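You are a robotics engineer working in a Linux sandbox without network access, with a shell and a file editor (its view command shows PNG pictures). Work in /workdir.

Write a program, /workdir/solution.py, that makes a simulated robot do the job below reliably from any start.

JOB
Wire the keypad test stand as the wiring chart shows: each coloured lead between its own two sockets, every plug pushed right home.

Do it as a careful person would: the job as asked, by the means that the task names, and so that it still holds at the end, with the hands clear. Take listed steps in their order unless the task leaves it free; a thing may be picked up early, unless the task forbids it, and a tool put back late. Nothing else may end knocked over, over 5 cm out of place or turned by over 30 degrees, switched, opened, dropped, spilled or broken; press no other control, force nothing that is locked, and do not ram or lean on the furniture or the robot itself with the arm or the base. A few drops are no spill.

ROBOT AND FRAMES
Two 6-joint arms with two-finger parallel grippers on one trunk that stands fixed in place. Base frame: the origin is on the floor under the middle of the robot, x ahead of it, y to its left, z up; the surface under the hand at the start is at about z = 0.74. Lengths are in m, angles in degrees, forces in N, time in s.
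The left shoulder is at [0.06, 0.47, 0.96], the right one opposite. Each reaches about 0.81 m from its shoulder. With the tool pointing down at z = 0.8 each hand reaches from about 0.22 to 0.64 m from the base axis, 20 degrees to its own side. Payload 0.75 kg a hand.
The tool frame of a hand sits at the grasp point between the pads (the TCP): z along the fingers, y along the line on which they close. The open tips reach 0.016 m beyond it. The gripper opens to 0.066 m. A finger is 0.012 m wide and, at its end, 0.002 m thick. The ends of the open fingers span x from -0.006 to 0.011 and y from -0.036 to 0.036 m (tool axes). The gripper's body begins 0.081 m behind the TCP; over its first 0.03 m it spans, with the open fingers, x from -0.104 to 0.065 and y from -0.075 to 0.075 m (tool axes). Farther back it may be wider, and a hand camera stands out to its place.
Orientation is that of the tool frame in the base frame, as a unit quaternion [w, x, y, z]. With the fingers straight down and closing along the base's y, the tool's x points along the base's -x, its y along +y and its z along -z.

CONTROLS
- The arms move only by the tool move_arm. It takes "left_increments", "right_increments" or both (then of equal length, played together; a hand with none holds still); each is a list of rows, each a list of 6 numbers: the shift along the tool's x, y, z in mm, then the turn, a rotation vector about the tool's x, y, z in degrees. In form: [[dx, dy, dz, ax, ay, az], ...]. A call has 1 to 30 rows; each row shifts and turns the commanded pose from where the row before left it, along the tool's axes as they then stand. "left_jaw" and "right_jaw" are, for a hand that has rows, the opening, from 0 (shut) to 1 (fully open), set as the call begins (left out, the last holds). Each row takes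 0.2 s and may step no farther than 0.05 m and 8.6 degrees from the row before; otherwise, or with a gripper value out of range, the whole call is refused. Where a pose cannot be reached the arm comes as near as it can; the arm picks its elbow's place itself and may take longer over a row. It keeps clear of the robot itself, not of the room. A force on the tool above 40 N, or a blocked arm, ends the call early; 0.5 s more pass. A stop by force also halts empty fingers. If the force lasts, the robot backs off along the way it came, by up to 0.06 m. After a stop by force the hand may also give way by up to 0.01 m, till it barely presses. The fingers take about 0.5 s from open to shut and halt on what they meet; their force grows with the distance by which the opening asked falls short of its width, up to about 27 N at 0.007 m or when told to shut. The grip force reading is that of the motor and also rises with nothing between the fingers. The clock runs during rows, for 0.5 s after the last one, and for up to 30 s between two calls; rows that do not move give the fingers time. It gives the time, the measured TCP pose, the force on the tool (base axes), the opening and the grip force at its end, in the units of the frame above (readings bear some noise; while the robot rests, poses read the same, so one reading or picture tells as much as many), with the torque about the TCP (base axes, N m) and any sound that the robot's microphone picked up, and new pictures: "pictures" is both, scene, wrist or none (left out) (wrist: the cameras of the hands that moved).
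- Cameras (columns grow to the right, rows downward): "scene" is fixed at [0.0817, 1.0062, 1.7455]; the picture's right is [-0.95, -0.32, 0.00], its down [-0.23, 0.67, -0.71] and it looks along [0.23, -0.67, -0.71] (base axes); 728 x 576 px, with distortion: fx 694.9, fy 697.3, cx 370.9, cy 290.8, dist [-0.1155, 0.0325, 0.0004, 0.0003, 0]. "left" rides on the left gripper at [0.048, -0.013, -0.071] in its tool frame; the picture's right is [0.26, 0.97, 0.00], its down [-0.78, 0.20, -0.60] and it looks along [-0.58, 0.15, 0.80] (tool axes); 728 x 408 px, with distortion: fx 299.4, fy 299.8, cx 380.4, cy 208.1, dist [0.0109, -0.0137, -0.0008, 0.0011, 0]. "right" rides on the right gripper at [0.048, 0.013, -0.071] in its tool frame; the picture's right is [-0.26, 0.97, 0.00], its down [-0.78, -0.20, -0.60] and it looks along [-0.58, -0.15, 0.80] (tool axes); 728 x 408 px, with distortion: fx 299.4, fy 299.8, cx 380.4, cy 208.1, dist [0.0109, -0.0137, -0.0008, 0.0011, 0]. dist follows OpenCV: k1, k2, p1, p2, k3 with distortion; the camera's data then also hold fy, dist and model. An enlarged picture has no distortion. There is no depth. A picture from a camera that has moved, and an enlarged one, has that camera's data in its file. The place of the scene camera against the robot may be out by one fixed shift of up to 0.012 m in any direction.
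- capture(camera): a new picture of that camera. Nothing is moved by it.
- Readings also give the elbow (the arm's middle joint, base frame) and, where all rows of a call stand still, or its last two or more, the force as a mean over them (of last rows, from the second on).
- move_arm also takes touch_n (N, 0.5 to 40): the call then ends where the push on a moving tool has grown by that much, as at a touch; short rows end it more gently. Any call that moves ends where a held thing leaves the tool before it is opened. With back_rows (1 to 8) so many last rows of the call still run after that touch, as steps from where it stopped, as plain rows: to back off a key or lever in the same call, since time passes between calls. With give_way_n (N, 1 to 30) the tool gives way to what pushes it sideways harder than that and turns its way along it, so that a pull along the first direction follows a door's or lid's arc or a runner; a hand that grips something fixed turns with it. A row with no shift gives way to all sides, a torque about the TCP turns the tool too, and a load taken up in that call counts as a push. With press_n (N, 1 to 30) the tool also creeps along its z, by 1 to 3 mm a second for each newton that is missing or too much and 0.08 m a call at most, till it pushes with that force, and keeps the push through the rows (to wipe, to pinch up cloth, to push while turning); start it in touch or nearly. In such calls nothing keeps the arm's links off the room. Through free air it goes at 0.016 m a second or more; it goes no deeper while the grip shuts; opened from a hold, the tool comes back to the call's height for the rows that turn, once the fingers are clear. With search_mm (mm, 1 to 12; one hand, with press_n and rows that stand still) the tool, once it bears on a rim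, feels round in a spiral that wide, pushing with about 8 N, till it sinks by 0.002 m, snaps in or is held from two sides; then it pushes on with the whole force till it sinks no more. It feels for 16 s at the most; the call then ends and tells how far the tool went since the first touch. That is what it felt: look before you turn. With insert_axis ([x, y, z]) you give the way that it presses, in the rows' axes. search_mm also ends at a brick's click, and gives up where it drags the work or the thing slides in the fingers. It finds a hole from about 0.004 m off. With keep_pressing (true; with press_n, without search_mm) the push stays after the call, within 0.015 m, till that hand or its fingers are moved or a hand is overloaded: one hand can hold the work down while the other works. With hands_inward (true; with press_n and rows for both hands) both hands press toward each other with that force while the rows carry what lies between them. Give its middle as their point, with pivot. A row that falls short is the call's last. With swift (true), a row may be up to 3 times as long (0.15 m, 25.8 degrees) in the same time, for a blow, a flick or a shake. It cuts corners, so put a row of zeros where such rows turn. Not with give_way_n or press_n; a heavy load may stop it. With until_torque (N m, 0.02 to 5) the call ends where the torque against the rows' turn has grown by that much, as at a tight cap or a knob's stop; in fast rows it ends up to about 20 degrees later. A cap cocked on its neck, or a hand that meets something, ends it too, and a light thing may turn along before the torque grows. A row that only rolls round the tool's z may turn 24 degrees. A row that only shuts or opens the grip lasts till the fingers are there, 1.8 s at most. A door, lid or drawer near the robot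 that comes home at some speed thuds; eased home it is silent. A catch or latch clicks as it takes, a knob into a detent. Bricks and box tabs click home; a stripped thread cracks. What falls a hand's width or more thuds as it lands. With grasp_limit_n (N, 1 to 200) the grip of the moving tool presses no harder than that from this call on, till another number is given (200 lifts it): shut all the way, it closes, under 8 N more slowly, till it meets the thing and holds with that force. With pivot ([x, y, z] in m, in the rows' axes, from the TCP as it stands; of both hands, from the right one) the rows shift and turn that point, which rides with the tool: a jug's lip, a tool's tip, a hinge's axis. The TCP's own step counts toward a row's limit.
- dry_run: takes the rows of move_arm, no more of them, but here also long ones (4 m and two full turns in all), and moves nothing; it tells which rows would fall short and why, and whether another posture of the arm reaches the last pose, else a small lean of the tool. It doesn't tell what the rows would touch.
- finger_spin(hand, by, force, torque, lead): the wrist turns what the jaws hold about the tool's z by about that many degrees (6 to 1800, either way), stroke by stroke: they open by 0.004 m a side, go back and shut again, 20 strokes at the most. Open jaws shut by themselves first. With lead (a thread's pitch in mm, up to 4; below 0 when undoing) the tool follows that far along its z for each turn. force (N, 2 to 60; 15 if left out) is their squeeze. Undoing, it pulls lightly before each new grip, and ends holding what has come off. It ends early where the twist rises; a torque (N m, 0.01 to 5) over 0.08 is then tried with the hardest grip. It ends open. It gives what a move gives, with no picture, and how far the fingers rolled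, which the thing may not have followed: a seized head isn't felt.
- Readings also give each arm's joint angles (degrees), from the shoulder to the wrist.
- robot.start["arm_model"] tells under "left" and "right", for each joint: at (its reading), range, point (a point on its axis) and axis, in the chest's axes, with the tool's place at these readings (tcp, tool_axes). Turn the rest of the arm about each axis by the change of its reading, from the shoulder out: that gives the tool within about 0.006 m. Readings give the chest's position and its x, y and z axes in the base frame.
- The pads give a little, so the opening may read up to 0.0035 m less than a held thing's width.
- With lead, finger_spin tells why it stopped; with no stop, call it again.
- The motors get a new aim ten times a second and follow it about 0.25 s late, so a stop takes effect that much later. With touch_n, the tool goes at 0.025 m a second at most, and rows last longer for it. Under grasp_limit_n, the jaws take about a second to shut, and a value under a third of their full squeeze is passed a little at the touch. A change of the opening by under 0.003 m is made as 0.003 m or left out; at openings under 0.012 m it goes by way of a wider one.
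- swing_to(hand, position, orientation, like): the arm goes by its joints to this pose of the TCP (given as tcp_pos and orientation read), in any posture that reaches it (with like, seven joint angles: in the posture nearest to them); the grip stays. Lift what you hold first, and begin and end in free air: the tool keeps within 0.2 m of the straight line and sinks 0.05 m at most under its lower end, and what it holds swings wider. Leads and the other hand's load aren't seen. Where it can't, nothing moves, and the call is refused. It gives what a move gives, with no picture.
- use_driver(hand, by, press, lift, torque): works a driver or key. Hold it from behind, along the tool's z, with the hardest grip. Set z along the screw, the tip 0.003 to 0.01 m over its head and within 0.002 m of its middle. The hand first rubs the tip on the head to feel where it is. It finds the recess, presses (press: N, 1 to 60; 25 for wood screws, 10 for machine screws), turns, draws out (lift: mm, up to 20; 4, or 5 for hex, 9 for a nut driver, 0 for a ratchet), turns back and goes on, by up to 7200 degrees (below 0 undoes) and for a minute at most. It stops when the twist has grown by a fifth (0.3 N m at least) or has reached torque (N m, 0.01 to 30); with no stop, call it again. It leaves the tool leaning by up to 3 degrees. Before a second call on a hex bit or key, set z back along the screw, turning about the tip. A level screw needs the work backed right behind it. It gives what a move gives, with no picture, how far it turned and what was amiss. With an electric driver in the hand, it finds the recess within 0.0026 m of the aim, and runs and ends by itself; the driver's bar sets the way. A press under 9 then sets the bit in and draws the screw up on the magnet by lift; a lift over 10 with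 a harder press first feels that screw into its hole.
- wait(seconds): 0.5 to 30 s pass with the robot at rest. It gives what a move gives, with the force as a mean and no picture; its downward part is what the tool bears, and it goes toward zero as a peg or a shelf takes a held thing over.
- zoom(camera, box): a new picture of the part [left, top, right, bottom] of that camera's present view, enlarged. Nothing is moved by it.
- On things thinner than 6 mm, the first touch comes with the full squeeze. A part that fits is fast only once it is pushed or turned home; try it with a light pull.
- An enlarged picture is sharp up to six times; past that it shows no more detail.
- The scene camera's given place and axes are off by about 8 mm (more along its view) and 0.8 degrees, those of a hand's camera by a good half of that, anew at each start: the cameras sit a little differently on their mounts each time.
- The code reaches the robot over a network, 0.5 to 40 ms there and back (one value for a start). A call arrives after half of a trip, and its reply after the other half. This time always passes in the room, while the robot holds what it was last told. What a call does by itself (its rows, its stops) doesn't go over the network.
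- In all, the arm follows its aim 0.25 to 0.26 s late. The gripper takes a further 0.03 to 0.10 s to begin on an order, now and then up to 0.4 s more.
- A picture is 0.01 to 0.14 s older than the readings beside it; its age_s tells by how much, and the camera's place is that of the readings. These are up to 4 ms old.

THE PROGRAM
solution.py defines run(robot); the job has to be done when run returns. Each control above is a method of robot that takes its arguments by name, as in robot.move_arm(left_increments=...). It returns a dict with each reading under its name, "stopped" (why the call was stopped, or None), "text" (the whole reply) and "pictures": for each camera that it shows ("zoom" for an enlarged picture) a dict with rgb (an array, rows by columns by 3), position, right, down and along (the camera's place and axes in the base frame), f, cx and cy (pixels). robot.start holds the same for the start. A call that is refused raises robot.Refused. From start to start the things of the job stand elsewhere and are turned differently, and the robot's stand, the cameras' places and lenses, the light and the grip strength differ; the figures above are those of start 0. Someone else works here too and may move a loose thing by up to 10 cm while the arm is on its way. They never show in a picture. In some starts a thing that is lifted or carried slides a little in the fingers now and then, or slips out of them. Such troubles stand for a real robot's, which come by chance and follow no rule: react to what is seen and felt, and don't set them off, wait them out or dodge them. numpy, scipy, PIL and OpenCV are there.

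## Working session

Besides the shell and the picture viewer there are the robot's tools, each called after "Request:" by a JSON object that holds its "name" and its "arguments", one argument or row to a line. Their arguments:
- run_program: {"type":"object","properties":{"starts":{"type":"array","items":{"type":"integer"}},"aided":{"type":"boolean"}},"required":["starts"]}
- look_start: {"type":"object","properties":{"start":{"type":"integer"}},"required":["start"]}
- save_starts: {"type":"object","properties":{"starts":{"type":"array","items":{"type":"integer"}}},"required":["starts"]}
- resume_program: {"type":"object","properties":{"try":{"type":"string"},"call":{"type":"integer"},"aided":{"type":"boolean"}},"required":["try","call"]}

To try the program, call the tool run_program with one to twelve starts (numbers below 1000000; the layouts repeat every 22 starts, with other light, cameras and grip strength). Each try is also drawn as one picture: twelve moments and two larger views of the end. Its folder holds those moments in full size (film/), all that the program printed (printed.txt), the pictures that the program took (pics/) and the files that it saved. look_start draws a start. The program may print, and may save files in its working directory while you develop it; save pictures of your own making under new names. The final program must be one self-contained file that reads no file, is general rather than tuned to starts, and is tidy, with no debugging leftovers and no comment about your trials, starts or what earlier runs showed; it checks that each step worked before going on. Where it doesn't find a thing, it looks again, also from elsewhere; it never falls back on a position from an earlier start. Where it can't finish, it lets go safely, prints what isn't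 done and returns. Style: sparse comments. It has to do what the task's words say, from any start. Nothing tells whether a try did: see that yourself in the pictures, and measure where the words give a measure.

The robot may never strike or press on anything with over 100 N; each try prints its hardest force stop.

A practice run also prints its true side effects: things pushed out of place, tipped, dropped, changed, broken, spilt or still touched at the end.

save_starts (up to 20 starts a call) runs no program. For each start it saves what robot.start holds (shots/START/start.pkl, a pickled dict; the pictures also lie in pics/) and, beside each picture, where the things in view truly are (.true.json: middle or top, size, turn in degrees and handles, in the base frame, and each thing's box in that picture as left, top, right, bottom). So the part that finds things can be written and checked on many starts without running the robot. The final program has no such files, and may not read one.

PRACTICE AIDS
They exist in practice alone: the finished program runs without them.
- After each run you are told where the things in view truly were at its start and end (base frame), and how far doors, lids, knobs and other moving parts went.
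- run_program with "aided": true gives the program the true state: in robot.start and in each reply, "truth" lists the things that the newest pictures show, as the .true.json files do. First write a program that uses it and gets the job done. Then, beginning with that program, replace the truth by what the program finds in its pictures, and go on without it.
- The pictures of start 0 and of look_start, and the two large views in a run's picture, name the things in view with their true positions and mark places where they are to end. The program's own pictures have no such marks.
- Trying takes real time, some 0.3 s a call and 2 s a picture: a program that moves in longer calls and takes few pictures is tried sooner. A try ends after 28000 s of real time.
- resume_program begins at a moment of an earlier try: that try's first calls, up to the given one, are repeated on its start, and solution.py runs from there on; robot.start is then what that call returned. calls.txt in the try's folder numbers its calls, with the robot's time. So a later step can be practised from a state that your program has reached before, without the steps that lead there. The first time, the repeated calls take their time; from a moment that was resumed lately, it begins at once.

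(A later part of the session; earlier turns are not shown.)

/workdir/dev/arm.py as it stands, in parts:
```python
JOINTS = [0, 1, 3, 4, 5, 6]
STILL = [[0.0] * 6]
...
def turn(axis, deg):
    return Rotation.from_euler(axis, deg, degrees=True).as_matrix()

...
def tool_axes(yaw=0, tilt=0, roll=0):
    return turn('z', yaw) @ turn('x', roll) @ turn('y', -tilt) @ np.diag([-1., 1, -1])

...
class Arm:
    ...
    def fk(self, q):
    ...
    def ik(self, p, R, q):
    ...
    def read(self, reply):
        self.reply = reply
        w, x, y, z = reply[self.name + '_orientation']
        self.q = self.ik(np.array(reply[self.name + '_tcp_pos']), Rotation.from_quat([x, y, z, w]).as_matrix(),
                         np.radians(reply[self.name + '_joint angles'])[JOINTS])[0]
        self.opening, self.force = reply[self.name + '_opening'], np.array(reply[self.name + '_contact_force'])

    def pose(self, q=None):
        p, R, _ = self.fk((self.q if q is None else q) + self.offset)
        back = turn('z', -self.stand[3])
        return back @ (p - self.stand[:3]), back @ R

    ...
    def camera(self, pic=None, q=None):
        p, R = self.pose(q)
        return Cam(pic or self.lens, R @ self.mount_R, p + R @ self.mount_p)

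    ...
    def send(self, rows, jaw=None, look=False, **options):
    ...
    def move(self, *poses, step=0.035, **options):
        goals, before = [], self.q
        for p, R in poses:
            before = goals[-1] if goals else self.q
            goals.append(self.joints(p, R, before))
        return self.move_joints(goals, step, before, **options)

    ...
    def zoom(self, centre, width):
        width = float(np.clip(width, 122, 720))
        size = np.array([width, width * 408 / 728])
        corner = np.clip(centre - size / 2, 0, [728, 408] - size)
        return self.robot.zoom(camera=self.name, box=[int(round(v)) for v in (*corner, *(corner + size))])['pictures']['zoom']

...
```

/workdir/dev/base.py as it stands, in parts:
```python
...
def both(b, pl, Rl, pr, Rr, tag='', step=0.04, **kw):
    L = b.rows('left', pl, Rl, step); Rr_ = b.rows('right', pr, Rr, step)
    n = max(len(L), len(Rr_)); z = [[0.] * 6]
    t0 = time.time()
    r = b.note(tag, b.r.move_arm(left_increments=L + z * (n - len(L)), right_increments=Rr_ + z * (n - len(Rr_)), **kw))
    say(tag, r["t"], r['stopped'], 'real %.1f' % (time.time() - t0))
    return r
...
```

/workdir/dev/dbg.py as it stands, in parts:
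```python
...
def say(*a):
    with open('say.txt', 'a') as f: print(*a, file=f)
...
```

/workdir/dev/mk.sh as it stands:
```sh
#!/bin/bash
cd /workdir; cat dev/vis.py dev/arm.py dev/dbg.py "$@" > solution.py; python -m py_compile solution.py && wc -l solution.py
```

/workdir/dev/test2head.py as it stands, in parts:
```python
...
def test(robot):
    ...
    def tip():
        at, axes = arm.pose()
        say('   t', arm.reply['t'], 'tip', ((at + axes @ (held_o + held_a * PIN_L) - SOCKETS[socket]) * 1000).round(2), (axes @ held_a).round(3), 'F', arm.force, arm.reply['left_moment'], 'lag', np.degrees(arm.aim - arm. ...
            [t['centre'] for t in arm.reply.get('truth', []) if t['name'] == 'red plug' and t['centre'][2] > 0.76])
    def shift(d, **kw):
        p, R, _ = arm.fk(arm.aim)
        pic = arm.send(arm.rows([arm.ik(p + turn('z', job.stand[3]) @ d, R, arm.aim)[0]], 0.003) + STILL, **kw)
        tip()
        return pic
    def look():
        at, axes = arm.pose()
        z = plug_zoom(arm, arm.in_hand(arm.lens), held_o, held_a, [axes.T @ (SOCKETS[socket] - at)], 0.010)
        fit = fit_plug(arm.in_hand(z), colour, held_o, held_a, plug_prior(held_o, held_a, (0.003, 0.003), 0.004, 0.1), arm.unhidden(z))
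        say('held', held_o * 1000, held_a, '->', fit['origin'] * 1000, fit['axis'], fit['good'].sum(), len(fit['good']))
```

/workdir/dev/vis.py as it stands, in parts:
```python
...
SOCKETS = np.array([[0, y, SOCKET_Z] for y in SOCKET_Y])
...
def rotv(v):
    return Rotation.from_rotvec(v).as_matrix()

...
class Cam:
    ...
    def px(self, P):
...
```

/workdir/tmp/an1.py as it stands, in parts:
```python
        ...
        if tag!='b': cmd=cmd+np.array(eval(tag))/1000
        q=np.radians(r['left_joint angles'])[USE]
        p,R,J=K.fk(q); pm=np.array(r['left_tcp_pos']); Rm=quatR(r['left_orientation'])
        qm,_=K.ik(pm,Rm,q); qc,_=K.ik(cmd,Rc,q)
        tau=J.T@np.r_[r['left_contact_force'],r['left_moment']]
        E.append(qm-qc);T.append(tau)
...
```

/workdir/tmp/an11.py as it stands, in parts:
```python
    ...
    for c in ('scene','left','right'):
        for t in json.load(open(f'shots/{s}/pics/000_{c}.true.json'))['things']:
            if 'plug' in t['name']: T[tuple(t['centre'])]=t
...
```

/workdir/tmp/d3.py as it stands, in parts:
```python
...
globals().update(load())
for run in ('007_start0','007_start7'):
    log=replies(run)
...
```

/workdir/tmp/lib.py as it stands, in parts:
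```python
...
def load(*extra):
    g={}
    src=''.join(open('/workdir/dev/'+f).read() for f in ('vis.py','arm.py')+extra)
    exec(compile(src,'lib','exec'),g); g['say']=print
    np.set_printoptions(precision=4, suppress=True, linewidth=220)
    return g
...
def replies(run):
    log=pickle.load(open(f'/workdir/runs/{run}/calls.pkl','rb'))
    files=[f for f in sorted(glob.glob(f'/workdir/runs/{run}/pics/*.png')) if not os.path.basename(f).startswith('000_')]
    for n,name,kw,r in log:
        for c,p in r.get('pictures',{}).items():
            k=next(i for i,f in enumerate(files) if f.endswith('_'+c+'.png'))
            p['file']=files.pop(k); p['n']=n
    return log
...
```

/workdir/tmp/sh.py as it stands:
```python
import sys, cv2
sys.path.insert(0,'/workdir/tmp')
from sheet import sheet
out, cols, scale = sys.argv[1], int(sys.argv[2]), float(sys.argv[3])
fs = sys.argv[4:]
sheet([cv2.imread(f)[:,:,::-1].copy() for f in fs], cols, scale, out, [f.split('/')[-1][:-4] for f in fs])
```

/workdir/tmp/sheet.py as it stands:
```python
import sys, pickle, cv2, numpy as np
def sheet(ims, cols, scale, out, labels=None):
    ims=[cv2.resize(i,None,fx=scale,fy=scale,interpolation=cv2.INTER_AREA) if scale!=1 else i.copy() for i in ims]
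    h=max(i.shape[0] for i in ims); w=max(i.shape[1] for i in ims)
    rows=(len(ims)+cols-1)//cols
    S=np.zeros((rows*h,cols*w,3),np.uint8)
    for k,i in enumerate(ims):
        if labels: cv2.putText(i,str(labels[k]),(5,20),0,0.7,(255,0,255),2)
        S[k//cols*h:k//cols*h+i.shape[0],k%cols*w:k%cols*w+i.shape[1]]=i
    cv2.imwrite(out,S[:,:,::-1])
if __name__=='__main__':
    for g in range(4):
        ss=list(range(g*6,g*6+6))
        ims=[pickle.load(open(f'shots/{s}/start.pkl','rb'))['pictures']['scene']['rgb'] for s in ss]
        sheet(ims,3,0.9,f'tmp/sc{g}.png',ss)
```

Request:
{"name": "resume_program", "arguments": {
  "try": "007_start7",
  "call": 27,
  "aided": true
}}

```text
start 7: the program ran to its end; ended at 37 s after 5 calls; force stops 0; side effects: ts red lead b is still touched; picture: runs/009_start7/film.png
truly, at the start (base frame, m): black test lead middle [0.412, 0.409, 0.743]; black plug middle [0.506, 0.473, 0.746], turned -79.0 degrees; black plug middle [0.523, 0.384, 0.746], turned -79.0 degrees; red test lead middle [0.323, 0.207, 0.743]; red plug middle [0.425, 0.255, 0.746], turned -88.0 degrees; red plug middle [0.428, 0.165, 0.746], turned -88.0 degrees; green test lead middle [0.315, 0.039, 0.743]; green plug middle [0.405, 0.11, 0.746], turned -75.0 degrees; green plug middle [0.428, 0.023, 0.746], turned -75.0 degrees; yellow test lead middle [0.337, -0.103, 0.743]; yellow plug middle [0.429, -0.036, 0.746], turned -77.0 degrees; yellow plug middle [0.449, -0.123, 0.746], turned -77.0 degrees; blue test lead middle [0.265, -0.162, 0.744]; blue plug middle [0.377, -0.177, 0.747], turned -120.0 degrees; blue plug middle [0.333, -0.255, 0.746], turned -123.0 degrees
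truly, at the end (base frame, m): black test lead middle [0.412, 0.409, 0.743]; black plug middle [0.506, 0.473, 0.746], turned -79.0 degrees; black plug middle [0.523, 0.384, 0.746], turned -79.0 degrees; red test lead middle [0.374, 0.33, 0.753]; red plug middle [0.429, 0.27, 0.746], turned -153.0 degrees; red plug middle [0.485, 0.318, 0.775], turned -92.0 degrees; green test lead middle [0.315, 0.039, 0.743]; green plug middle [0.405, 0.11, 0.746], turned -75.0 degrees; green plug middle [0.428, 0.023, 0.746], turned -75.0 degrees; yellow test lead middle [0.337, -0.103, 0.743]; yellow plug middle [0.429, -0.036, 0.746], turned -77.0 degrees; yellow plug middle [0.449, -0.123, 0.746], turned -77.0 degrees; blue test lead middle [0.265, -0.162, 0.744]; blue plug middle [0.377, -0.177, 0.747], turned -120.0 degrees; blue plug middle [0.333, -0.255, 0.746], turned -123.0 degrees; bearing cap middle [0.51, 0.61, 0.749], turned -87.0 degrees
```

```bash
cd /workdir; R=$(ls -d runs/* | tail -1); echo $R; cat $R/say.txt; ls -l --time-style=full-iso $R | cut -c24-
```

```text
runs/009_start7
   t 29.0 tip [-2.97 -0.54 -0.11] [ 1.    -0.007  0.013] F [-2.   1.3  1.6] [-0.02, -0.05, -0.06] lag [-0.57  0.48 -0.56  0.38  0.28 -0.94] 0.0114 None [[0.473, 0.317, 0.776]]
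   t 30.1 tip [ 1.13  0.25 -0.38] [ 1.    -0.004  0.014] F [-3.3  1.5  0.5] [-0.02, -0.01, -0.02] lag [-0.55  0.44 -0.57  0.7   0.22 -1.32] 0.0114 None [[0.477, 0.317, 0.776]]
   t 32.4 tip [ 7.33  0.53 -5.43] [ 1.    -0.003 -0.015] F [-18.6   4.2  11.6] [0.02, -0.04, 0.17] lag [-0.09 -1.16  2.15 -5.97 -1.87  5.99] 0.0114 None [[0.482, 0.317, 0.773]]
   t 34.5 tip [ 8.38  0.8  -6.79] [ 1.    -0.001 -0.026] F [-26.1   5.6  15.2] [-0.03, 0.12, 0.13] lag [-0.02 -1.56  2.95 -7.88 -2.8   7.97] 0.0114 None [[0.482, 0.317, 0.773]]
   t 36.6 tip [ 20.92   1.69 -13.74] [ 0.999 -0.001 -0.052] F [-34.5   6.8  15.5] [-0.12, -0.26, 0.05] lag [  0.86  -4.15   6.93 -12.74  -5.11  13.99] 0.0101 None [[0.485, 0.318, 0.775]]
held [-15.3453   0.2958  19.8381] [-0.904   0.0127  0.4274] -> [-9.817  -0.2322  4.404 ] [-0.9442 -0.0103  0.3293] 92 95

t  21845 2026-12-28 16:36:59.359001707 +0000 calls.pkl
t    546 1970-01-01 00:00:00.000000000 +0000 calls.txt
t   4096 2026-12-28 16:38:09.343456406 +0000 film
t 895066 1970-01-01 00:00:00.000000000 +0000 film.png
t   4096 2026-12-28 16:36:59.219453054 +0000 pics
t      0 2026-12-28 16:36:07.134567747 +0000 printed.txt
t   1014 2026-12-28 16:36:59.355453060 +0000 say.txt
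t  34764 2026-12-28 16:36:06.603268085 +0000 solution.py
```

```bash
cd /workdir; cat > dev/t.py <<'E'
    tip()
    shift([0.004, 0, 0])
    K = np.array([65, 60, 200, 15, 110, 15.])
    def torque():
        return -arm.fk(arm.q)[2].T @ np.r_[arm.force, arm.reply['left_moment']]
    arm.send(STILL * 2); tip()
    free, free_lag = torque(), arm.aim - arm.q
    say('free', free)
    for n in (8, 14, 20, 25, 30, 34, 34):
        p, R, J = arm.fk(arm.q)
        d = R @ held_a * 0 + turn('z', job.stand[3]) @ [1, 0, 0]
        want = free + J.T @ np.r_[d * n, np.cross(R @ held_o, d * n)]
        step = (want - torque()) / K
        step[[3, 5]] = (free_lag + (want - free) / K - (arm.aim - arm.q))[[3, 5]]
        rows = arm.rows([arm.aim + step], 0.006)
        arm.send(rows + STILL * 2)
        say(n, len(rows), 'want', want.round(2), 'got', torque().round(2))
        tip()
        if arm.reply['stopped']: break
    look()
E
dev/mk.sh dev/main1.py dev/test2head.py dev/t.py
```

```text
705 solution.py
```

Request:
{"name": "resume_program", "arguments": {
  "try": "007_start7",
  "call": 27,
  "aided": true
}}

```text
start 7: the program ran to its end; ended at 42 s after 10 calls; force stops 0; side effects: ts red lead b is still touched; picture: runs/010_start7/film.png
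truly, at the start (base frame, m): black test lead middle [0.412, 0.409, 0.743]; black plug middle [0.506, 0.473, 0.746], turned -79.0 degrees; black plug middle [0.523, 0.384, 0.746], turned -79.0 degrees; red test lead middle [0.323, 0.207, 0.743]; red plug middle [0.425, 0.255, 0.746], turned -88.0 degrees; red plug middle [0.428, 0.165, 0.746], turned -88.0 degrees; green test lead middle [0.315, 0.039, 0.743]; green plug middle [0.405, 0.11, 0.746], turned -75.0 degrees; green plug middle [0.428, 0.023, 0.746], turned -75.0 degrees; yellow test lead middle [0.337, -0.103, 0.743]; yellow plug middle [0.429, -0.036, 0.746], turned -77.0 degrees; yellow plug middle [0.449, -0.123, 0.746], turned -77.0 degrees; blue test lead middle [0.265, -0.162, 0.744]; blue plug middle [0.377, -0.177, 0.747], turned -120.0 degrees; blue plug middle [0.333, -0.255, 0.746], turned -123.0 degrees
truly, at the end (base frame, m): black test lead middle [0.412, 0.409, 0.743]; black plug middle [0.506, 0.473, 0.746], turned -79.0 degrees; black plug middle [0.523, 0.384, 0.746], turned -79.0 degrees; red test lead middle [0.373, 0.331, 0.752]; red plug middle [0.429, 0.269, 0.746], turned -153.0 degrees; red plug middle [0.484, 0.318, 0.775], turned -91.0 degrees; green test lead middle [0.315, 0.039, 0.743]; green plug middle [0.405, 0.11, 0.746], turned -75.0 degrees; green plug middle [0.428, 0.023, 0.746], turned -75.0 degrees; yellow test lead middle [0.337, -0.103, 0.743]; yellow plug middle [0.429, -0.036, 0.746], turned -77.0 degrees; yellow plug middle [0.449, -0.123, 0.746], turned -77.0 degrees; blue test lead middle [0.265, -0.162, 0.744]; blue plug middle [0.377, -0.177, 0.747], turned -120.0 degrees; blue plug middle [0.333, -0.255, 0.746], turned -123.0 degrees; bearing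 cap middle [0.51, 0.61, 0.749], turned -87.0 degrees
```

```bash
cd /workdir; R=$(ls -d runs/* | tail -1); echo $R; cat $R/say.txt
```

```text
runs/010_start7
   t 29.0 tip [-2.97 -0.54 -0.11] [ 1.    -0.007  0.013] F [-2.   1.3  1.6] [-0.02, -0.05, -0.06] lag [-0.57  0.48 -0.56  0.38  0.28 -0.94] 0.0114 None [[0.473, 0.317, 0.776]]
   t 30.1 tip [ 1.13  0.25 -0.38] [ 1.    -0.004  0.014] F [-3.3  1.5  0.5] [-0.02, -0.01, -0.02] lag [-0.55  0.44 -0.57  0.7   0.22 -1.32] 0.0114 None [[0.477, 0.317, 0.776]]
   t 31.0 tip [ 1.32  0.25 -0.48] [ 1.    -0.004  0.014] F [-2.   1.3  0.7] [-0.05, -0.01, -0.01] lag [-0.53  0.4  -0.53  0.68  0.22 -1.29] 0.0114 None [[0.477, 0.317, 0.776]]
free [ 0.2342 -0.0753 -0.7856 -0.0511 -0.3295 -0.0124]
8 4 want [-1.01 -1.41 -3.92 -0.42 -1.08 -0.01] got [-1.36 -3.71 -4.57 -0.48 -1.05  0.05]
   t 32.8 tip [3.91 0.53 1.13] [ 1.    -0.02   0.012] F [-8.  -0.3 -5.2] [-0.05, 0.24, -0.08] lag [-1.35 -0.86 -0.85 -2.62 -0.61  1.92] 0.0114 None [[0.48, 0.318, 0.777]]
14 2 want [-1.94 -2.4  -6.26 -0.7  -1.73 -0.01] got [-1.14 -1.59 -4.33 -0.44 -1.21 -0.  ]
   t 34.1 tip [7.89 0.35 0.87] [ 0.999 -0.051  0.015] F [-11.1   1.2   0.5] [-0.11, 0.02, -0.05] lag [-1.36  0.02 -0.8  -2.42 -0.54  1.6 ] 0.0114 None [[0.484, 0.319, 0.777]]
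20 5 want [-2.87 -3.41 -8.62 -0.94 -2.38 -0.  ] got [-3.28 -5.66 -9.08 -1.23 -2.31 -0.17]
   t 36.0 tip [ 8.19 -0.06  1.07] [ 0.997 -0.081  0.014] F [-19.7  -1.6  -5.1] [0.02, 0.44, 0.2] lag [-2.85 -1.71 -1.97 -2.62 -1.3   0.73] 0.0114 None [[0.484, 0.319, 0.777]]
25 2 want [ -3.64  -4.24 -10.57  -1.16  -2.89   0.01] got [ -3.58  -3.63 -10.14  -1.55  -2.91  -0.42]
   t 37.3 tip [ 8.6  -0.83  1.04] [ 0.994 -0.109  0.013] F [-27.1  -0.4   2.1] [-0.02, 0.33, 0.45] lag [-3.11 -0.39 -2.32 -3.72 -1.56  0.78] 0.0117 None [[0.484, 0.319, 0.777]]
30 4 want [ -4.43  -5.07 -12.53  -1.37  -3.41   0.03] got [ -4.33  -7.65 -12.51  -1.83  -3.1   -0.41]
   t 39.0 tip [10.21 -2.4   2.18] [ 0.989 -0.147  0.02 ] F [-27.6  -2.   -6.8] [-0.02, 0.48, 0.45] lag [-3.89 -1.77 -2.95 -2.92 -1.62 -0.14] 0.0121 None [[0.484, 0.319, 0.777]]
34 3 want [ -5.08  -5.7  -14.06  -1.52  -3.66   0.06] got [-4.49 -1.58 -8.56 -1.38 -2.08 -0.29]
   t 40.5 tip [19.1  -5.93  7.04] [ 0.979 -0.199  0.043] F [-26.7  -2.2   6.2] [-0.04, 0.46, 0.3] lag [-4.26 -0.12 -2.46 -2.76 -1.21  0.39] 0.011 None [[0.484, 0.319, 0.777]]
  #9 move_arm ['stopped in row 5 (left hand): the held thing left the tool; the commanded pose is now the measured one']
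stopped stopped in row 5 (left hand): the held thing left the tool; the commanded pose is now the measured one
34 8 want [ -5.17  -5.57 -13.93  -1.44  -3.41   0.08] got [-0.42  1.53 -0.21 -0.05 -0.17  0.  ]
   t 42.2 tip [25.66 -7.28 13.84] [ 0.974 -0.219  0.062] F [-3.8  0.3  4.7] [0.01, 0.04, 0.0] lag [0. 0. 0. 0. 0. 0.] 0.0 stopped in row 5 (left hand): the held thing left the tool; the commanded pose is now the measured one [[0.484, 0.318, 0.775]]
held [-15.3453   0.2958  19.8381] [-0.904   0.0127  0.4274] -> [-14.6596   2.0455  21.9022] [-0.8976  0.0897  0.4315] 12 19
```

```bash
cd /workdir; ls runs/010_start7/film runs/010_start7/pics; python - <<'E'
import cv2,glob
im=cv2.imread('runs/010_start7/film.png'); print(im.shape)
f=sorted(glob.glob('runs/010_start7/film/*'))
for x in f[-3:]: print(x,cv2.imread(x).shape)
E
python tmp/sh.py tmp/a.png 2 0.8 $(ls runs/010_start7/pics/*zoom.png | tail -1) $(ls runs/009_start7/pics/*zoom.png | tail -1)
```

```text
runs/010_start7/film:
00_28s.png
01_28s.png
02_34s.png
03_34s.png
04_34s.png
05_34s.png
06_41s.png
07_41s.png
08_41s.png
09_41s.png
10_42s.png
11_42s.png

runs/010_start7/pics:
033_left.json
033_left.png
045_zoom.json
045_zoom.png
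(1000, 1280, 3)
runs/010_start7/film/09_41s.png (400, 640, 3)
runs/010_start7/film/10_42s.png (400, 640, 3)
runs/010_start7/film/11_42s.png (400, 640, 3)
```

View /workdir/tmp/a.png

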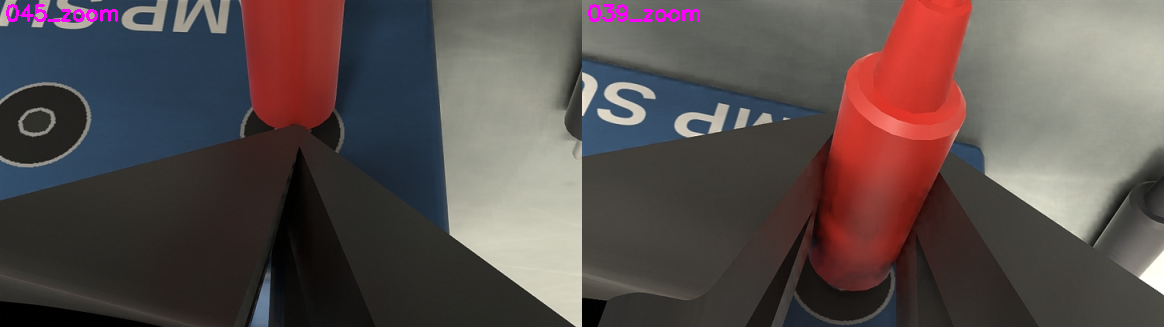

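View /workdir/runs/010_start7/film.png

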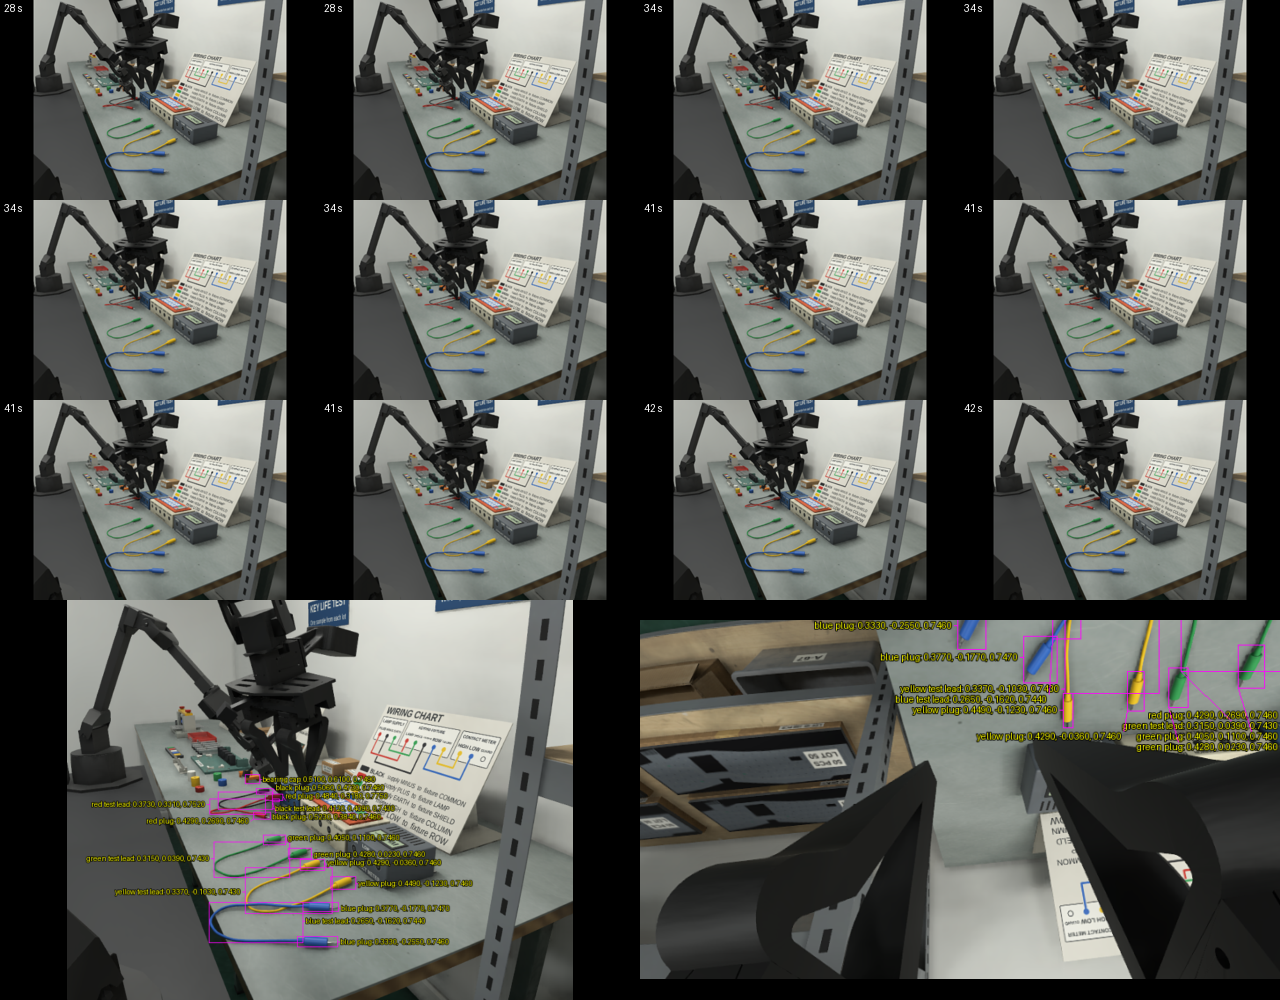

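```bash
cd /workdir; cat > tmp/d4.py <<'E'
from lib import *
globals().update(load())
class Rb: pass
W=420
img=np.full((2*330,3*W,3),255,np.uint8)
for runs,s,col in ((['007_start7','008_start7'],7,(200,0,0)),(['007_start7','010_start7'],7,(0,0,220)),(['007_start0'],0,(0,150,0))):
    rb=Rb(); rb.start=pickle.load(open(f'/workdir/shots/{s}/start.pkl','rb'))
    arm=Arm(rb,'left',np.zeros(4)); p,R,_=arm.fk(arm.q); aim=arm.q
    T=[];Lg=[];Q=[]
    for run in runs:
        for n,name,kw,r in replies(run):
            if 'left_increments' in kw and not r['stopped']:
                for row in kw['left_increments']:
                    p=p+R@np.array(row[:3])/1000; R=R@rotv(np.radians(row[3:]))
                arm.read(r); aim=arm.ik(p,R,arm.q)[0]; J=arm.fk(arm.q)[2]
                T.append(-J.T@np.r_[r['left_contact_force'],r['left_moment']]); Lg.append(aim-arm.q); Q.append(np.degrees(arm.q)-np.array(r['left_joint angles'])[JOINTS])
    T,Lg,Q=map(np.array,(T,Lg,Q)); Lg=np.degrees(Lg)
    print(Q[::4].round(2))
    Lg[:,3]+=Lg[:,5]
    for j,sc in enumerate((5,8,14,2,4,0.5)):
        o=np.array([j%3*W+W*0.7,j//3*330+80])
        P=(o+np.stack([Lg[:,j]*60,-T[:,j]/sc*240],1)).astype(np.int32)
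        cv2.line(img,(int(o[0]-290),int(o[1])),(int(o[0]+110),int(o[1])),(0,0,0)); cv2.line(img,(int(o[0]),int(o[1]-70)),(int(o[0]),int(o[1]+240)),(0,0,0))
        cv2.putText(img,'j%d %g Nm'%(j,sc),(int(o[0]+3),int(o[1]+235)),0,0.5,(0,0,0))
        cv2.polylines(img,[P[11:]],False,col)
        for u in P: cv2.circle(img,tuple(int(v) for v in u),2,col,-1)
cv2.imwrite('/workdir/tmp/a.png',img)
E
python tmp/d4.py
```

```text
[[ 0.   -0.02 -0.02  0.22  0.15 -0.13]
 [-0.03  0.01 -0.13 -0.08  0.06  0.  ]
 [-0.04 -0.03  0.07  0.03 -0.03 -0.05]
 [-0.01 -0.01  0.08 -0.08 -0.07  0.17]
 [ 0.   -0.07  0.02 -0.16 -0.1   0.19]
 [ 0.04  0.05 -0.04  0.09  0.08 -0.03]
 [-0.05 -0.08  0.1  -0.12 -0.19  0.17]
 [ 0.01 -0.08  0.12  0.02 -0.14 -0.06]
 [-0.05 -0.05 -0.01  0.21 -0.03 -0.12]
 [-0.03 -0.1   0.06  0.49  0.04 -0.57]]
[[ 0.   -0.02 -0.02  0.22  0.15 -0.13]
 [-0.03  0.01 -0.13 -0.08  0.06  0.  ]
 [-0.04 -0.03  0.07  0.03 -0.03 -0.05]
 [-0.01 -0.01  0.08 -0.08 -0.07  0.17]
 [ 0.05 -0.02  0.01 -0.25  0.04  0.29]
 [-0.03 -0.02  0.06  0.19 -0.04 -0.23]]
[[ 0.04 -0.03 -0.02  0.06 -0.02 -0.07]
 [ 0.08 -0.14  0.21  0.01 -0.17  0.1 ]
 [ 0.02  0.03 -0.02 -0.29  0.08  0.27]
 [ 0.    0.06  0.01 -0.16 -0.11  0.18]]
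```

View /workdir/tmp/a.png

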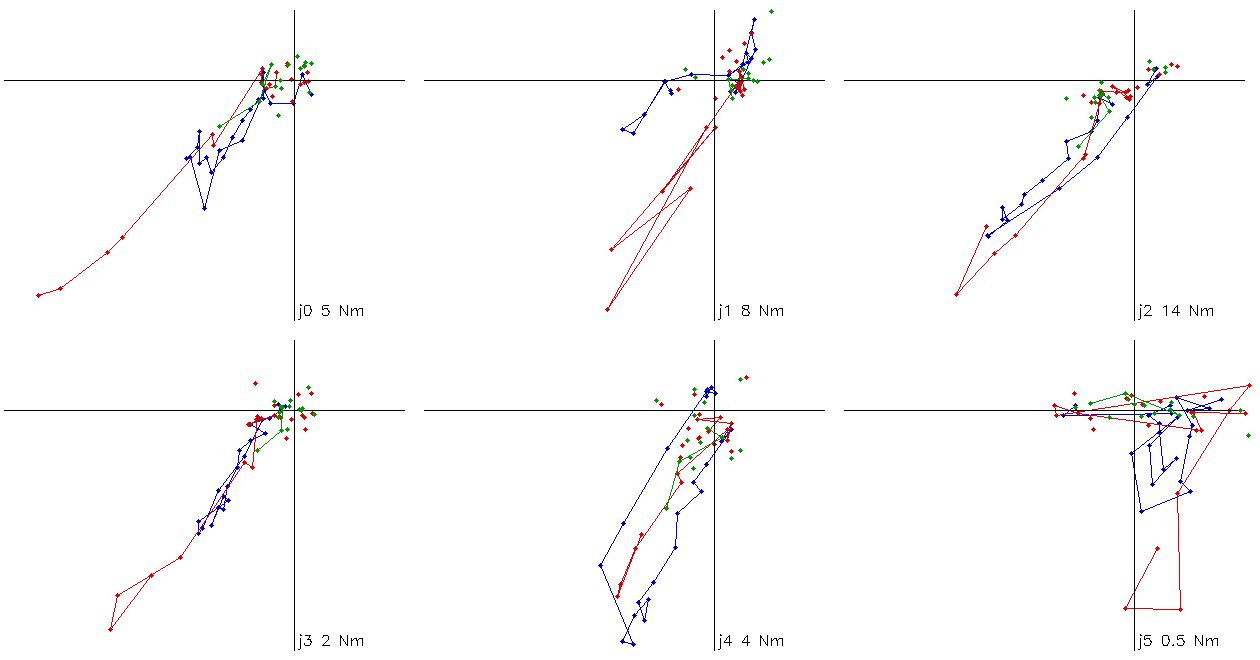

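```bash
cd /workdir; sed -i "s/\[t\['centre'\] for t/[(t['centre'], t['yaw'], t['tilt']) for t/" dev/test2head.py; cat > dev/t.py <<'E'
    tip()
    shift([0.004, 0, 0])
    K = np.array([70, 160, 230, 50, 110, 50.])
    def torque():
        return -arm.fk(arm.q)[2].T @ np.r_[arm.force, arm.reply['left_moment']]
    p0, R0, J = arm.fk(arm.q)
    lag0 = arm.aim - arm.q
    d = turn('z', job.stand[3]) @ [1, 0, 0]
    for n in (6, 10, 14, 18, 22, 26, 30, 33):
        p, R, J = arm.fk(arm.q)
        line = arm.ik(p0 + d * ((p - p0) @ d), R0, arm.q)[0]
        step = J.T @ np.r_[d * n, np.cross(R @ held_o, d * n)] / K
        rows = arm.rows([line + lag0 + step], 0.006)
        arm.send(rows + STILL * 2)
        say(n, len(rows), 'got', torque().round(2))
        tip()
        if arm.reply['stopped']: break
    look()
    p, R, J = arm.fk(arm.q)
    arm.send(arm.rows([arm.q + lag0], 0.01)); tip()
    look()
    arm.send(STILL * 2, jaw=0.024); tip()
    at, axes = arm.pose()
    arm.move((at + [-0.02, 0, 0.05], axes), (SOCKETS[0] + [0.0, 0.0, 0.07], tool_axes(0, -20)), jaw=0.03)
    arm.send(STILL * 2, jaw=0.06); tip()
    arm.zoom(arm.camera().px(SOCKETS[0] - [0.015, 0, 0]), 250)
E
dev/mk.sh dev/main1.py dev/test2head.py dev/t.py
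```

```text
711 solution.py
```

Request:
{"name": "resume_program", "arguments": {
  "try": "007_start7",
  "call": 27,
  "aided": true
}}

```text
start 7: the program ran to its end; ended at 47 s after 16 calls; force stops 0; side effects: none; picture: runs/011_start7/film.png
truly, at the start (base frame, m): black test lead middle [0.412, 0.409, 0.743]; black plug middle [0.506, 0.473, 0.746], turned -79.0 degrees; black plug middle [0.523, 0.384, 0.746], turned -79.0 degrees; red test lead middle [0.323, 0.207, 0.743]; red plug middle [0.425, 0.255, 0.746], turned -88.0 degrees; red plug middle [0.428, 0.165, 0.746], turned -88.0 degrees; green test lead middle [0.315, 0.039, 0.743]; green plug middle [0.405, 0.11, 0.746], turned -75.0 degrees; green plug middle [0.428, 0.023, 0.746], turned -75.0 degrees; yellow test lead middle [0.337, -0.103, 0.743]; yellow plug middle [0.429, -0.036, 0.746], turned -77.0 degrees; yellow plug middle [0.449, -0.123, 0.746], turned -77.0 degrees; blue test lead middle [0.265, -0.162, 0.744]; blue plug middle [0.377, -0.177, 0.747], turned -120.0 degrees; blue plug middle [0.333, -0.255, 0.746], turned -123.0 degrees
truly, at the end (base frame, m): black test lead middle [0.412, 0.409, 0.743]; black plug middle [0.506, 0.473, 0.746], turned -79.0 degrees; black plug middle [0.523, 0.384, 0.746], turned -79.0 degrees; red test lead middle [0.374, 0.33, 0.757]; red plug middle [0.429, 0.269, 0.746], turned -153.0 degrees; red plug middle [0.486, 0.317, 0.777], turned -90.0 degrees; green test lead middle [0.315, 0.039, 0.743]; green plug middle [0.405, 0.11, 0.746], turned -75.0 degrees; green plug middle [0.428, 0.023, 0.746], turned -75.0 degrees; yellow test lead middle [0.337, -0.103, 0.743]; yellow plug middle [0.429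, -0.036, 0.746], turned -77.0 degrees; yellow plug middle [0.449, -0.123, 0.746], turned -77.0 degrees; blue test lead middle [0.265, -0.162, 0.744]; blue plug middle [0.377, -0.177, 0.747], turned -120.0 degrees; blue plug middle [0.333, -0.255, 0.746], turned -123.0 degrees; bearing cap middle [0.51, 0.61, 0.749], turned -87.0 degrees
```

```bash
cd /workdir; R=$(ls -d runs/* | tail -1); echo $R; cat $R/say.txt; python tmp/sh.py tmp/a.png 3 0.6 $R/pics/*zoom.png
```

```text
runs/011_start7
   t 29.0 tip [-2.97 -0.54 -0.11] [ 1.    -0.007  0.013] F [-2.   1.3  1.6] [-0.02, -0.05, -0.06] lag [-0.57  0.48 -0.56  0.38  0.28 -0.94] 0.0114 None [([0.473, 0.317, 0.776], -90.0, 90)]
   t 30.1 tip [ 1.13  0.25 -0.38] [ 1.    -0.004  0.014] F [-3.3  1.5  0.5] [-0.02, -0.01, -0.02] lag [-0.55  0.44 -0.57  0.7   0.22 -1.32] 0.0114 None [([0.477, 0.317, 0.776], -90.0, 90)]
6 2 got [-0.76 -2.12 -2.94 -0.33 -0.76 -0.02]
   t 31.4 tip [2.97 0.42 0.03] [ 1.    -0.008  0.007] F [-5.6  0.1 -2.6] [-0.02, 0.11, 0.01] lag [-0.96 -0.   -0.61 -2.5  -0.29  2.01] 0.0114 None [([0.479, 0.317, 0.776], -90.0, 90)]
10 2 got [-1.39 -2.68 -4.42 -0.47 -1.2   0.04]
   t 32.7 tip [ 5.18  0.53 -0.04] [ 1.    -0.007  0.01 ] F [-9.4  0.  -2.2] [0.03, 0.24, -0.03] lag [-1.59 -0.32 -0.96 -1.74 -0.67  1.02] 0.0114 None [([0.481, 0.317, 0.776], -90.0, 90)]
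14 2 got [-1.69 -3.23 -5.92 -0.61 -1.64  0.03]
   t 34.1 tip [8.19 0.78 1.21] [ 1.    -0.003  0.01 ] F [-13.3   0.7  -2.2] [-0.06, 0.15, -0.06] lag [-1.95 -0.42 -1.21 -2.91 -0.91  1.84] 0.0114 None [([0.484, 0.318, 0.777], -91.0, 88)]
18 2 got [-2.82 -3.99 -8.58 -0.98 -2.37 -0.01]
   t 35.4 tip [9.31 0.99 1.41] [ 1.    -0.003  0.01 ] F [-20.9   0.6  -1.2] [-0.14, 0.2, -0.05] lag [-2.56 -0.42 -2.01 -2.65 -1.07  1.27] 0.0114 None [([0.485, 0.318, 0.777], -91.0, 88)]
22 2 got [ -4.43  -4.33 -10.21  -1.3   -2.51  -0.01]
   t 36.7 tip [10.63  0.79  1.63] [ 1.    -0.001  0.014] F [-26.6  -1.2  -0.2] [-0.2, 0.24, -0.08] lag [-3.27 -0.69 -2.45 -1.34 -1.38 -0.45] 0.0114 None [([0.486, 0.318, 0.777], -91.0, 87)]
26 2 got [ -4.11  -5.3  -12.17  -1.34  -3.48   0.01]
   t 38.0 tip [10.8   0.68  1.32] [ 1.    -0.009  0.008] F [-30.5   0.9  -0.7] [-0.15, 0.19, -0.08] lag [-3.61 -0.82 -2.88 -3.47 -1.49  1.92] 0.0114 None [([0.486, 0.318, 0.777], -91.0, 87)]
30 2 got [ -4.61  -5.97 -12.97  -1.46  -3.6    0.02]
   t 39.3 tip [11.43  0.68  1.47] [ 1.    -0.005  0.012] F [-32.    0.2  -1.5] [-0.11, 0.32, -0.07] lag [-4.17 -1.08 -3.34 -2.71 -1.67  0.74] 0.0114 None [([0.486, 0.318, 0.777], -91.0, 87)]
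33 1 got [ -5.44  -7.34 -13.74  -1.63  -3.63   0.  ]
   t 40.4 tip [12.27  0.8   1.68] [ 1.    -0.008  0.012] F [-32.6  -1.7  -4.5] [-0.04, 0.36, -0.02] lag [-4.55 -1.25 -3.58 -2.86 -1.89  0.99] 0.0114 None [([0.486, 0.318, 0.777], -91.0, 87)]
held [-15.3453   0.2958  19.8381] [-0.904   0.0127  0.4274] -> [-13.0697   0.0635  20.1751] [-0.8721  0.0051  0.4893] 95 96
   t 42.2 tip [12.42  0.62  1.54] [ 1.    -0.01   0.006] F [-4.7  0.6  0.9] [-0.05, -0.13, -0.1] lag [-0.44  0.4  -0.31 -0.97 -0.02  0.49] 0.0114 None [([0.486, 0.318, 0.777], -90.0, 88)]
held [-15.3453   0.2958  19.8381] [-0.904   0.0127  0.4274] -> [-12.6761   0.0974  19.8311] [-0.8806  0.0065  0.4739] 98 101
   t 44.1 tip [11.79  0.76  1.17] [ 1.    -0.006  0.002] F [-1.9  0.2 -0.1] [0.0, -0.01, 0.02] lag [-0.41  0.41 -0.28 -1.84 -0.15  1.11] 0.0244 None [([0.486, 0.317, 0.777], -90.0, 89)]
left t 46.2 way [ -9.27  28.01 -53.46  33.49  65.48 -32.97] err [-0.46  0.29 -0.03  0.74 -0.1  -0.88] lag [-0.09  0.17 -0.52 -0.35  0.4  -0.04] mm [ 0.7  1.1 -1.9] F [-4.1  1.   0.6] open 0.0304
   t 47.3 tip [18.56  0.29 34.96] [ 0.698 -0.001 -0.716] F [-3.4  1.6  0.4] [0.0, -0.02, -0.02] lag [-0.12 -0.13  0.18 -0.36 -0.1  -0.05] 0.0605 None [([0.486, 0.317, 0.777], -90.0, 89)]
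```

View /workdir/tmp/a.png

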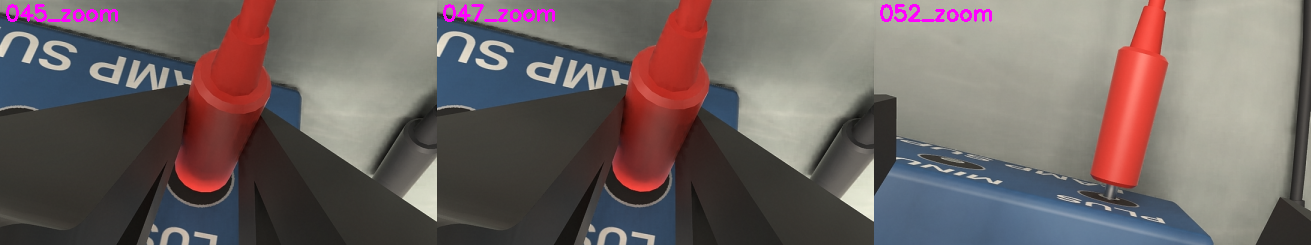

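```bash
cd /workdir; cat > dev/t.py <<'E'
    tip()
    shift([0.004, 0, 0])
    K = np.array([70, 160, 230, 50, 110, 50.])
    p0, R0, J = arm.fk(arm.q)
    lag0 = arm.aim - arm.q
    S = turn('z', job.stand[3])
    d = S @ [1, 0, 0]
    def push(*forces, rest=1):
        p, R, J = arm.fk(arm.q)
        line = arm.ik(p0 + d * ((p - p0) @ d), R0, arm.q)[0]
        rows = []
        for f in forces:
            F = S @ np.array(f[:3], float)
            M = np.cross(R @ held_o, d * f[0]) + [0, 0, f[3] if len(f) > 3 else 0]
            rows += arm.rows([line + lag0 + J.T @ np.r_[F, M] / K], 0.012)
        arm.send(rows + STILL * rest)
        say(forces, len(rows))
        tip()
    for n in (9, 15, 20):
        push((n, 0, -1.5))
    push((20, 0, -5))
    push((20, 0, 2))
    push((20, 2, -2, 0.0))
    push((20, -2, -2, 0.0))
    push((24, 0, -2, 0.4))
    push((24, 0, -2, -0.4))
    look()
    for n in (-4, -9, -13, -18):
        push((n, 0, 0))
    look()
E
dev/mk.sh dev/main1.py dev/test2head.py dev/t.py
```

```text
715 solution.py
```

Request:
{"name": "resume_program", "arguments": {
  "try": "007_start7",
  "call": 27,
  "aided": true
}}

```text
start 7: the program ran to its end; ended at 44 s after 16 calls; force stops 0; side effects: ts red lead b is still touched; picture: runs/012_start7/film.png
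truly, at the start (base frame, m): black test lead middle [0.412, 0.409, 0.743]; black plug middle [0.506, 0.473, 0.746], turned -79.0 degrees; black plug middle [0.523, 0.384, 0.746], turned -79.0 degrees; red test lead middle [0.323, 0.207, 0.743]; red plug middle [0.425, 0.255, 0.746], turned -88.0 degrees; red plug middle [0.428, 0.165, 0.746], turned -88.0 degrees; green test lead middle [0.315, 0.039, 0.743]; green plug middle [0.405, 0.11, 0.746], turned -75.0 degrees; green plug middle [0.428, 0.023, 0.746], turned -75.0 degrees; yellow test lead middle [0.337, -0.103, 0.743]; yellow plug middle [0.429, -0.036, 0.746], turned -77.0 degrees; yellow plug middle [0.449, -0.123, 0.746], turned -77.0 degrees; blue test lead middle [0.265, -0.162, 0.744]; blue plug middle [0.377, -0.177, 0.747], turned -120.0 degrees; blue plug middle [0.333, -0.255, 0.746], turned -123.0 degrees
truly, at the end (base frame, m): black test lead middle [0.412, 0.409, 0.743]; black plug middle [0.506, 0.473, 0.746], turned -79.0 degrees; black plug middle [0.523, 0.384, 0.746], turned -79.0 degrees; red test lead middle [0.377, 0.329, 0.754]; red plug middle [0.429, 0.27, 0.746], turned -153.0 degrees; red plug middle [0.49, 0.317, 0.775], turned -90.0 degrees; green test lead middle [0.315, 0.039, 0.743]; green plug middle [0.405, 0.11, 0.746], turned -75.0 degrees; green plug middle [0.428, 0.023, 0.746], turned -75.0 degrees; yellow test lead middle [0.337, -0.103, 0.743]; yellow plug middle [0.429, -0.036, 0.746], turned -77.0 degrees; yellow plug middle [0.449, -0.123, 0.746], turned -77.0 degrees; blue test lead middle [0.265, -0.162, 0.744]; blue plug middle [0.377, -0.177, 0.747], turned -120.0 degrees; blue plug middle [0.333, -0.255, 0.746], turned -123.0 degrees; bearing cap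 middle [0.51, 0.61, 0.749], turned -87.0 degrees
```

```bash
cd /workdir; R=$(ls -d runs/* | tail -1); echo $R; cat $R/say.txt
```

```text
runs/012_start7
   t 29.0 tip [-2.97 -0.54 -0.11] [ 1.    -0.007  0.013] F [-2.   1.3  1.6] [-0.02, -0.05, -0.06] lag [-0.57  0.48 -0.56  0.38  0.28 -0.94] 0.0114 None [([0.473, 0.317, 0.776], -90.0, 90)]
   t 30.1 tip [ 1.32  0.15 -0.48] [ 1.    -0.004  0.014] F [-3.3  1.5  0.4] [-0.02, -0.01, -0.02] lag [-0.55  0.4  -0.52  0.69  0.21 -1.31] 0.0114 None [([0.477, 0.317, 0.776], -90.0, 90)]
((9, 0, -1.5),) 2
   t 31.2 tip [4.78 0.64 0.31] [ 1.    -0.005  0.014] F [-6.9 -1.9 -3.1] [0.01, 0.25, -0.1] lag [-1.39 -0.12 -0.63 -1.03 -0.43  0.38] 0.0114 None [([0.48, 0.318, 0.776], -91.0, 90)]
((15, 0, -1.5),) 2
   t 32.4 tip [8.43 0.9  1.21] [ 1.    -0.006  0.013] F [-13.7  -1.2  -3. ] [-0.13, 0.23, -0.13] lag [-1.93 -0.29 -1.27 -2.41 -0.51  1.54] 0.0114 None [([0.484, 0.318, 0.777], -91.0, 88)]
((20, 0, -1.5),) 1
   t 33.3 tip [9.88 0.81 1.15] [ 1.    -0.009  0.011] F [-23.1   0.5   1.4] [-0.13, 0.13, -0.08] lag [-2.75 -0.37 -2.12 -2.45 -0.91  1.4 ] 0.0114 None [([0.485, 0.318, 0.777], -91.0, 88)]
((20, 0, -5),) 1
   t 34.2 tip [10.84  0.68  0.88] [ 1.    -0.005  0.014] F [-23.7  -1.4   6.9] [-0.04, 0.12, -0.05] lag [-2.93  0.15 -2.02 -1.2  -0.83 -0.11] 0.0114 None [([0.486, 0.318, 0.777], -91.0, 88)]
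((20, 0, 2),) 2
   t 35.3 tip [10.94  0.6   0.95] [ 1.    -0.008  0.008] F [-22.9   0.5  -2.4] [-0.1, 0.14, -0.09] lag [-2.91 -0.87 -2.39 -2.81 -1.3   1.53] 0.0114 None [([0.486, 0.318, 0.777], -91.0, 88)]
((20, 2, -2, 0.0),) 1
   t 36.2 tip [11.13  0.76  0.68] [ 1.    -0.008  0.006] F [-25.1  -0.8   3.5] [-0.06, 0.16, -0.11] lag [-3.56 -0.23 -1.95 -3.21 -1.17  1.96] 0.0114 None [([0.486, 0.318, 0.777], -91.0, 88)]
((20, -2, -2, 0.0),) 2
   t 37.3 tip [12.26  0.63  0.99] [ 1.    -0.006  0.012] F [-20.    2.2   2.1] [0.02, 0.22, 0.09] lag [-2.22 -0.39 -2.15 -1.92 -1.29  0.73] 0.0114 None [([0.487, 0.318, 0.777], -91.0, 88)]
  #9 move_arm ['heard: snap']
((24, 0, -2, 0.4),) 2
   t 38.4 tip [14.41  0.88  0.67] [1.    0.004 0.01 ] F [-23.9  -1.1  -1.3] [-0.1, 0.16, -0.07] lag [-3.58 -0.71 -2.18 -2.88 -1.21  1.56] 0.0114 None [([0.49, 0.317, 0.777], -90.0, 88)]
((24, 0, -2, -0.4),) 1
   t 39.4 tip [15.07  0.58  0.71] [ 1.   -0.01  0.01] F [-25.9   0.4   0.5] [-0.23, 0.11, 0.01] lag [-3.08 -0.56 -2.49 -2.89 -1.44  0.85] 0.0114 None [([0.49, 0.318, 0.777], -91.0, 88)]
held [-15.3453   0.2958  19.8381] [-0.904   0.0127  0.4274] -> [-14.5054   0.0556  20.1167] [-0.8859  0.0033  0.4639] 94 98
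((-4, 0, 0),) 4
   t 41.0 tip [14.94  0.37  0.41] [ 1.    -0.003  0.008] F [-3.   1.2  5.7] [0.05, -0.14, 0.08] lag [-0.03  0.77  0.11 -0.81 -0.06  0.51] 0.0114 None [([0.49, 0.317, 0.777], -90.0, 89)]
((-9, 0, 0),) 1
   t 41.9 tip [14.87  0.6   0.34] [ 1.    -0.003  0.009] F [1.  1.8 7.1] [0.05, -0.17, 0.04] lag [ 0.59  1.03  0.64 -0.32  0.13  0.31] 0.0114 None [([0.49, 0.317, 0.776], -90.0, 89)]
((-13, 0, 0),) 1
   t 42.8 tip [14.9   0.37 -0.5 ] [ 1.    -0.003  0.007] F [5.6 1.2 7.5] [0.02, -0.21, 0.02] lag [ 1.03  1.09  1.19 -0.08  0.2   0.25] 0.0114 None [([0.49, 0.317, 0.776], -90.0, 91)]
((-18, 0, 0),) 1
   t 43.7 tip [14.69  0.2  -0.95] [ 1.    -0.005  0.004] F [11.   2.9  8.2] [0.02, -0.34, 0.05] lag [ 1.8   1.38  1.67 -0.74  0.66  1.33] 0.0114 None [([0.49, 0.317, 0.775], -90.0, 91)]
held [-15.3453   0.2958  19.8381] [-0.904   0.0127  0.4274] -> [-15.0442   0.1737  18.714 ] [-0.9121  0.0091  0.4099] 100 103
```

```bash
cd /workdir; python - <<'E'
import sys; sys.path.insert(0,'tmp')
from lib import *
log=replies('012_start7')
r=log[8][3]; print({k:v for k,v in r.items() if k not in('truth','text') and 'left' not in k and 'right' not in k})
a=pickle.load(open('runs/006_start7/log.pkl','rb')); b=pickle.load(open('runs/005_start16/log.pkl','rb'))
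z=[r['pictures']['zoom']['rgb'] for t,r in a if t=='Zleft'][0]
sheet([a[0][1]['pictures']['left']['rgb'][::-1,::-1].copy(), z[::-1,::-1].copy()],2,1,'tmp/a.png')
import json
for s in range(22):
    d=pickle.load(open(f'shots/{s}/start.pkl','rb')); T={}
    for c in ('scene','left','right'):
        for t in json.load(open(f'shots/{s}/pics/000_{c}.true.json'))['things']: T[(t['name'],tuple(t['centre']))]=t
    print(s,[(k[1],T[k]['yaw']) for k in T if k[0]=='wiring chart'], sum(k[0].endswith('plug') for k in T), end='; ')
E
```

```text
{'stopped': None, 't': 38.4, 'chest position': [-0.0003, -0.0001, 0.9599], 'chest axes': [[1.0, 0.0, 0.0004], [0.0, 1.0, 0.0], [-0.0004, 0.0, 1.0]], 'heard': 'snap', 'pictures': {}}
0 [] 10; 1 [((0.778, -0.035, 0.873), -90.0)] 10; 2 [] 10; 3 [] 10; 4 [] 10; 5 [] 10; 6 [] 10; 7 [] 10; 8 [((0.725, -0.008, 0.873), -95.0)] 8; 9 [] 10; 10 [] 10; 11 [] 10; 12 [] 10; 13 [] 10; 14 [((0.715, -0.086, 0.873), -96.0)] 10; 15 [] 10; 16 [] 9; 17 [((0.718, 0.085, 0.873), -84.0)] 10; 18 [] 10; 19 [] 10; 20 [] 10; 21 [] 10; 
```

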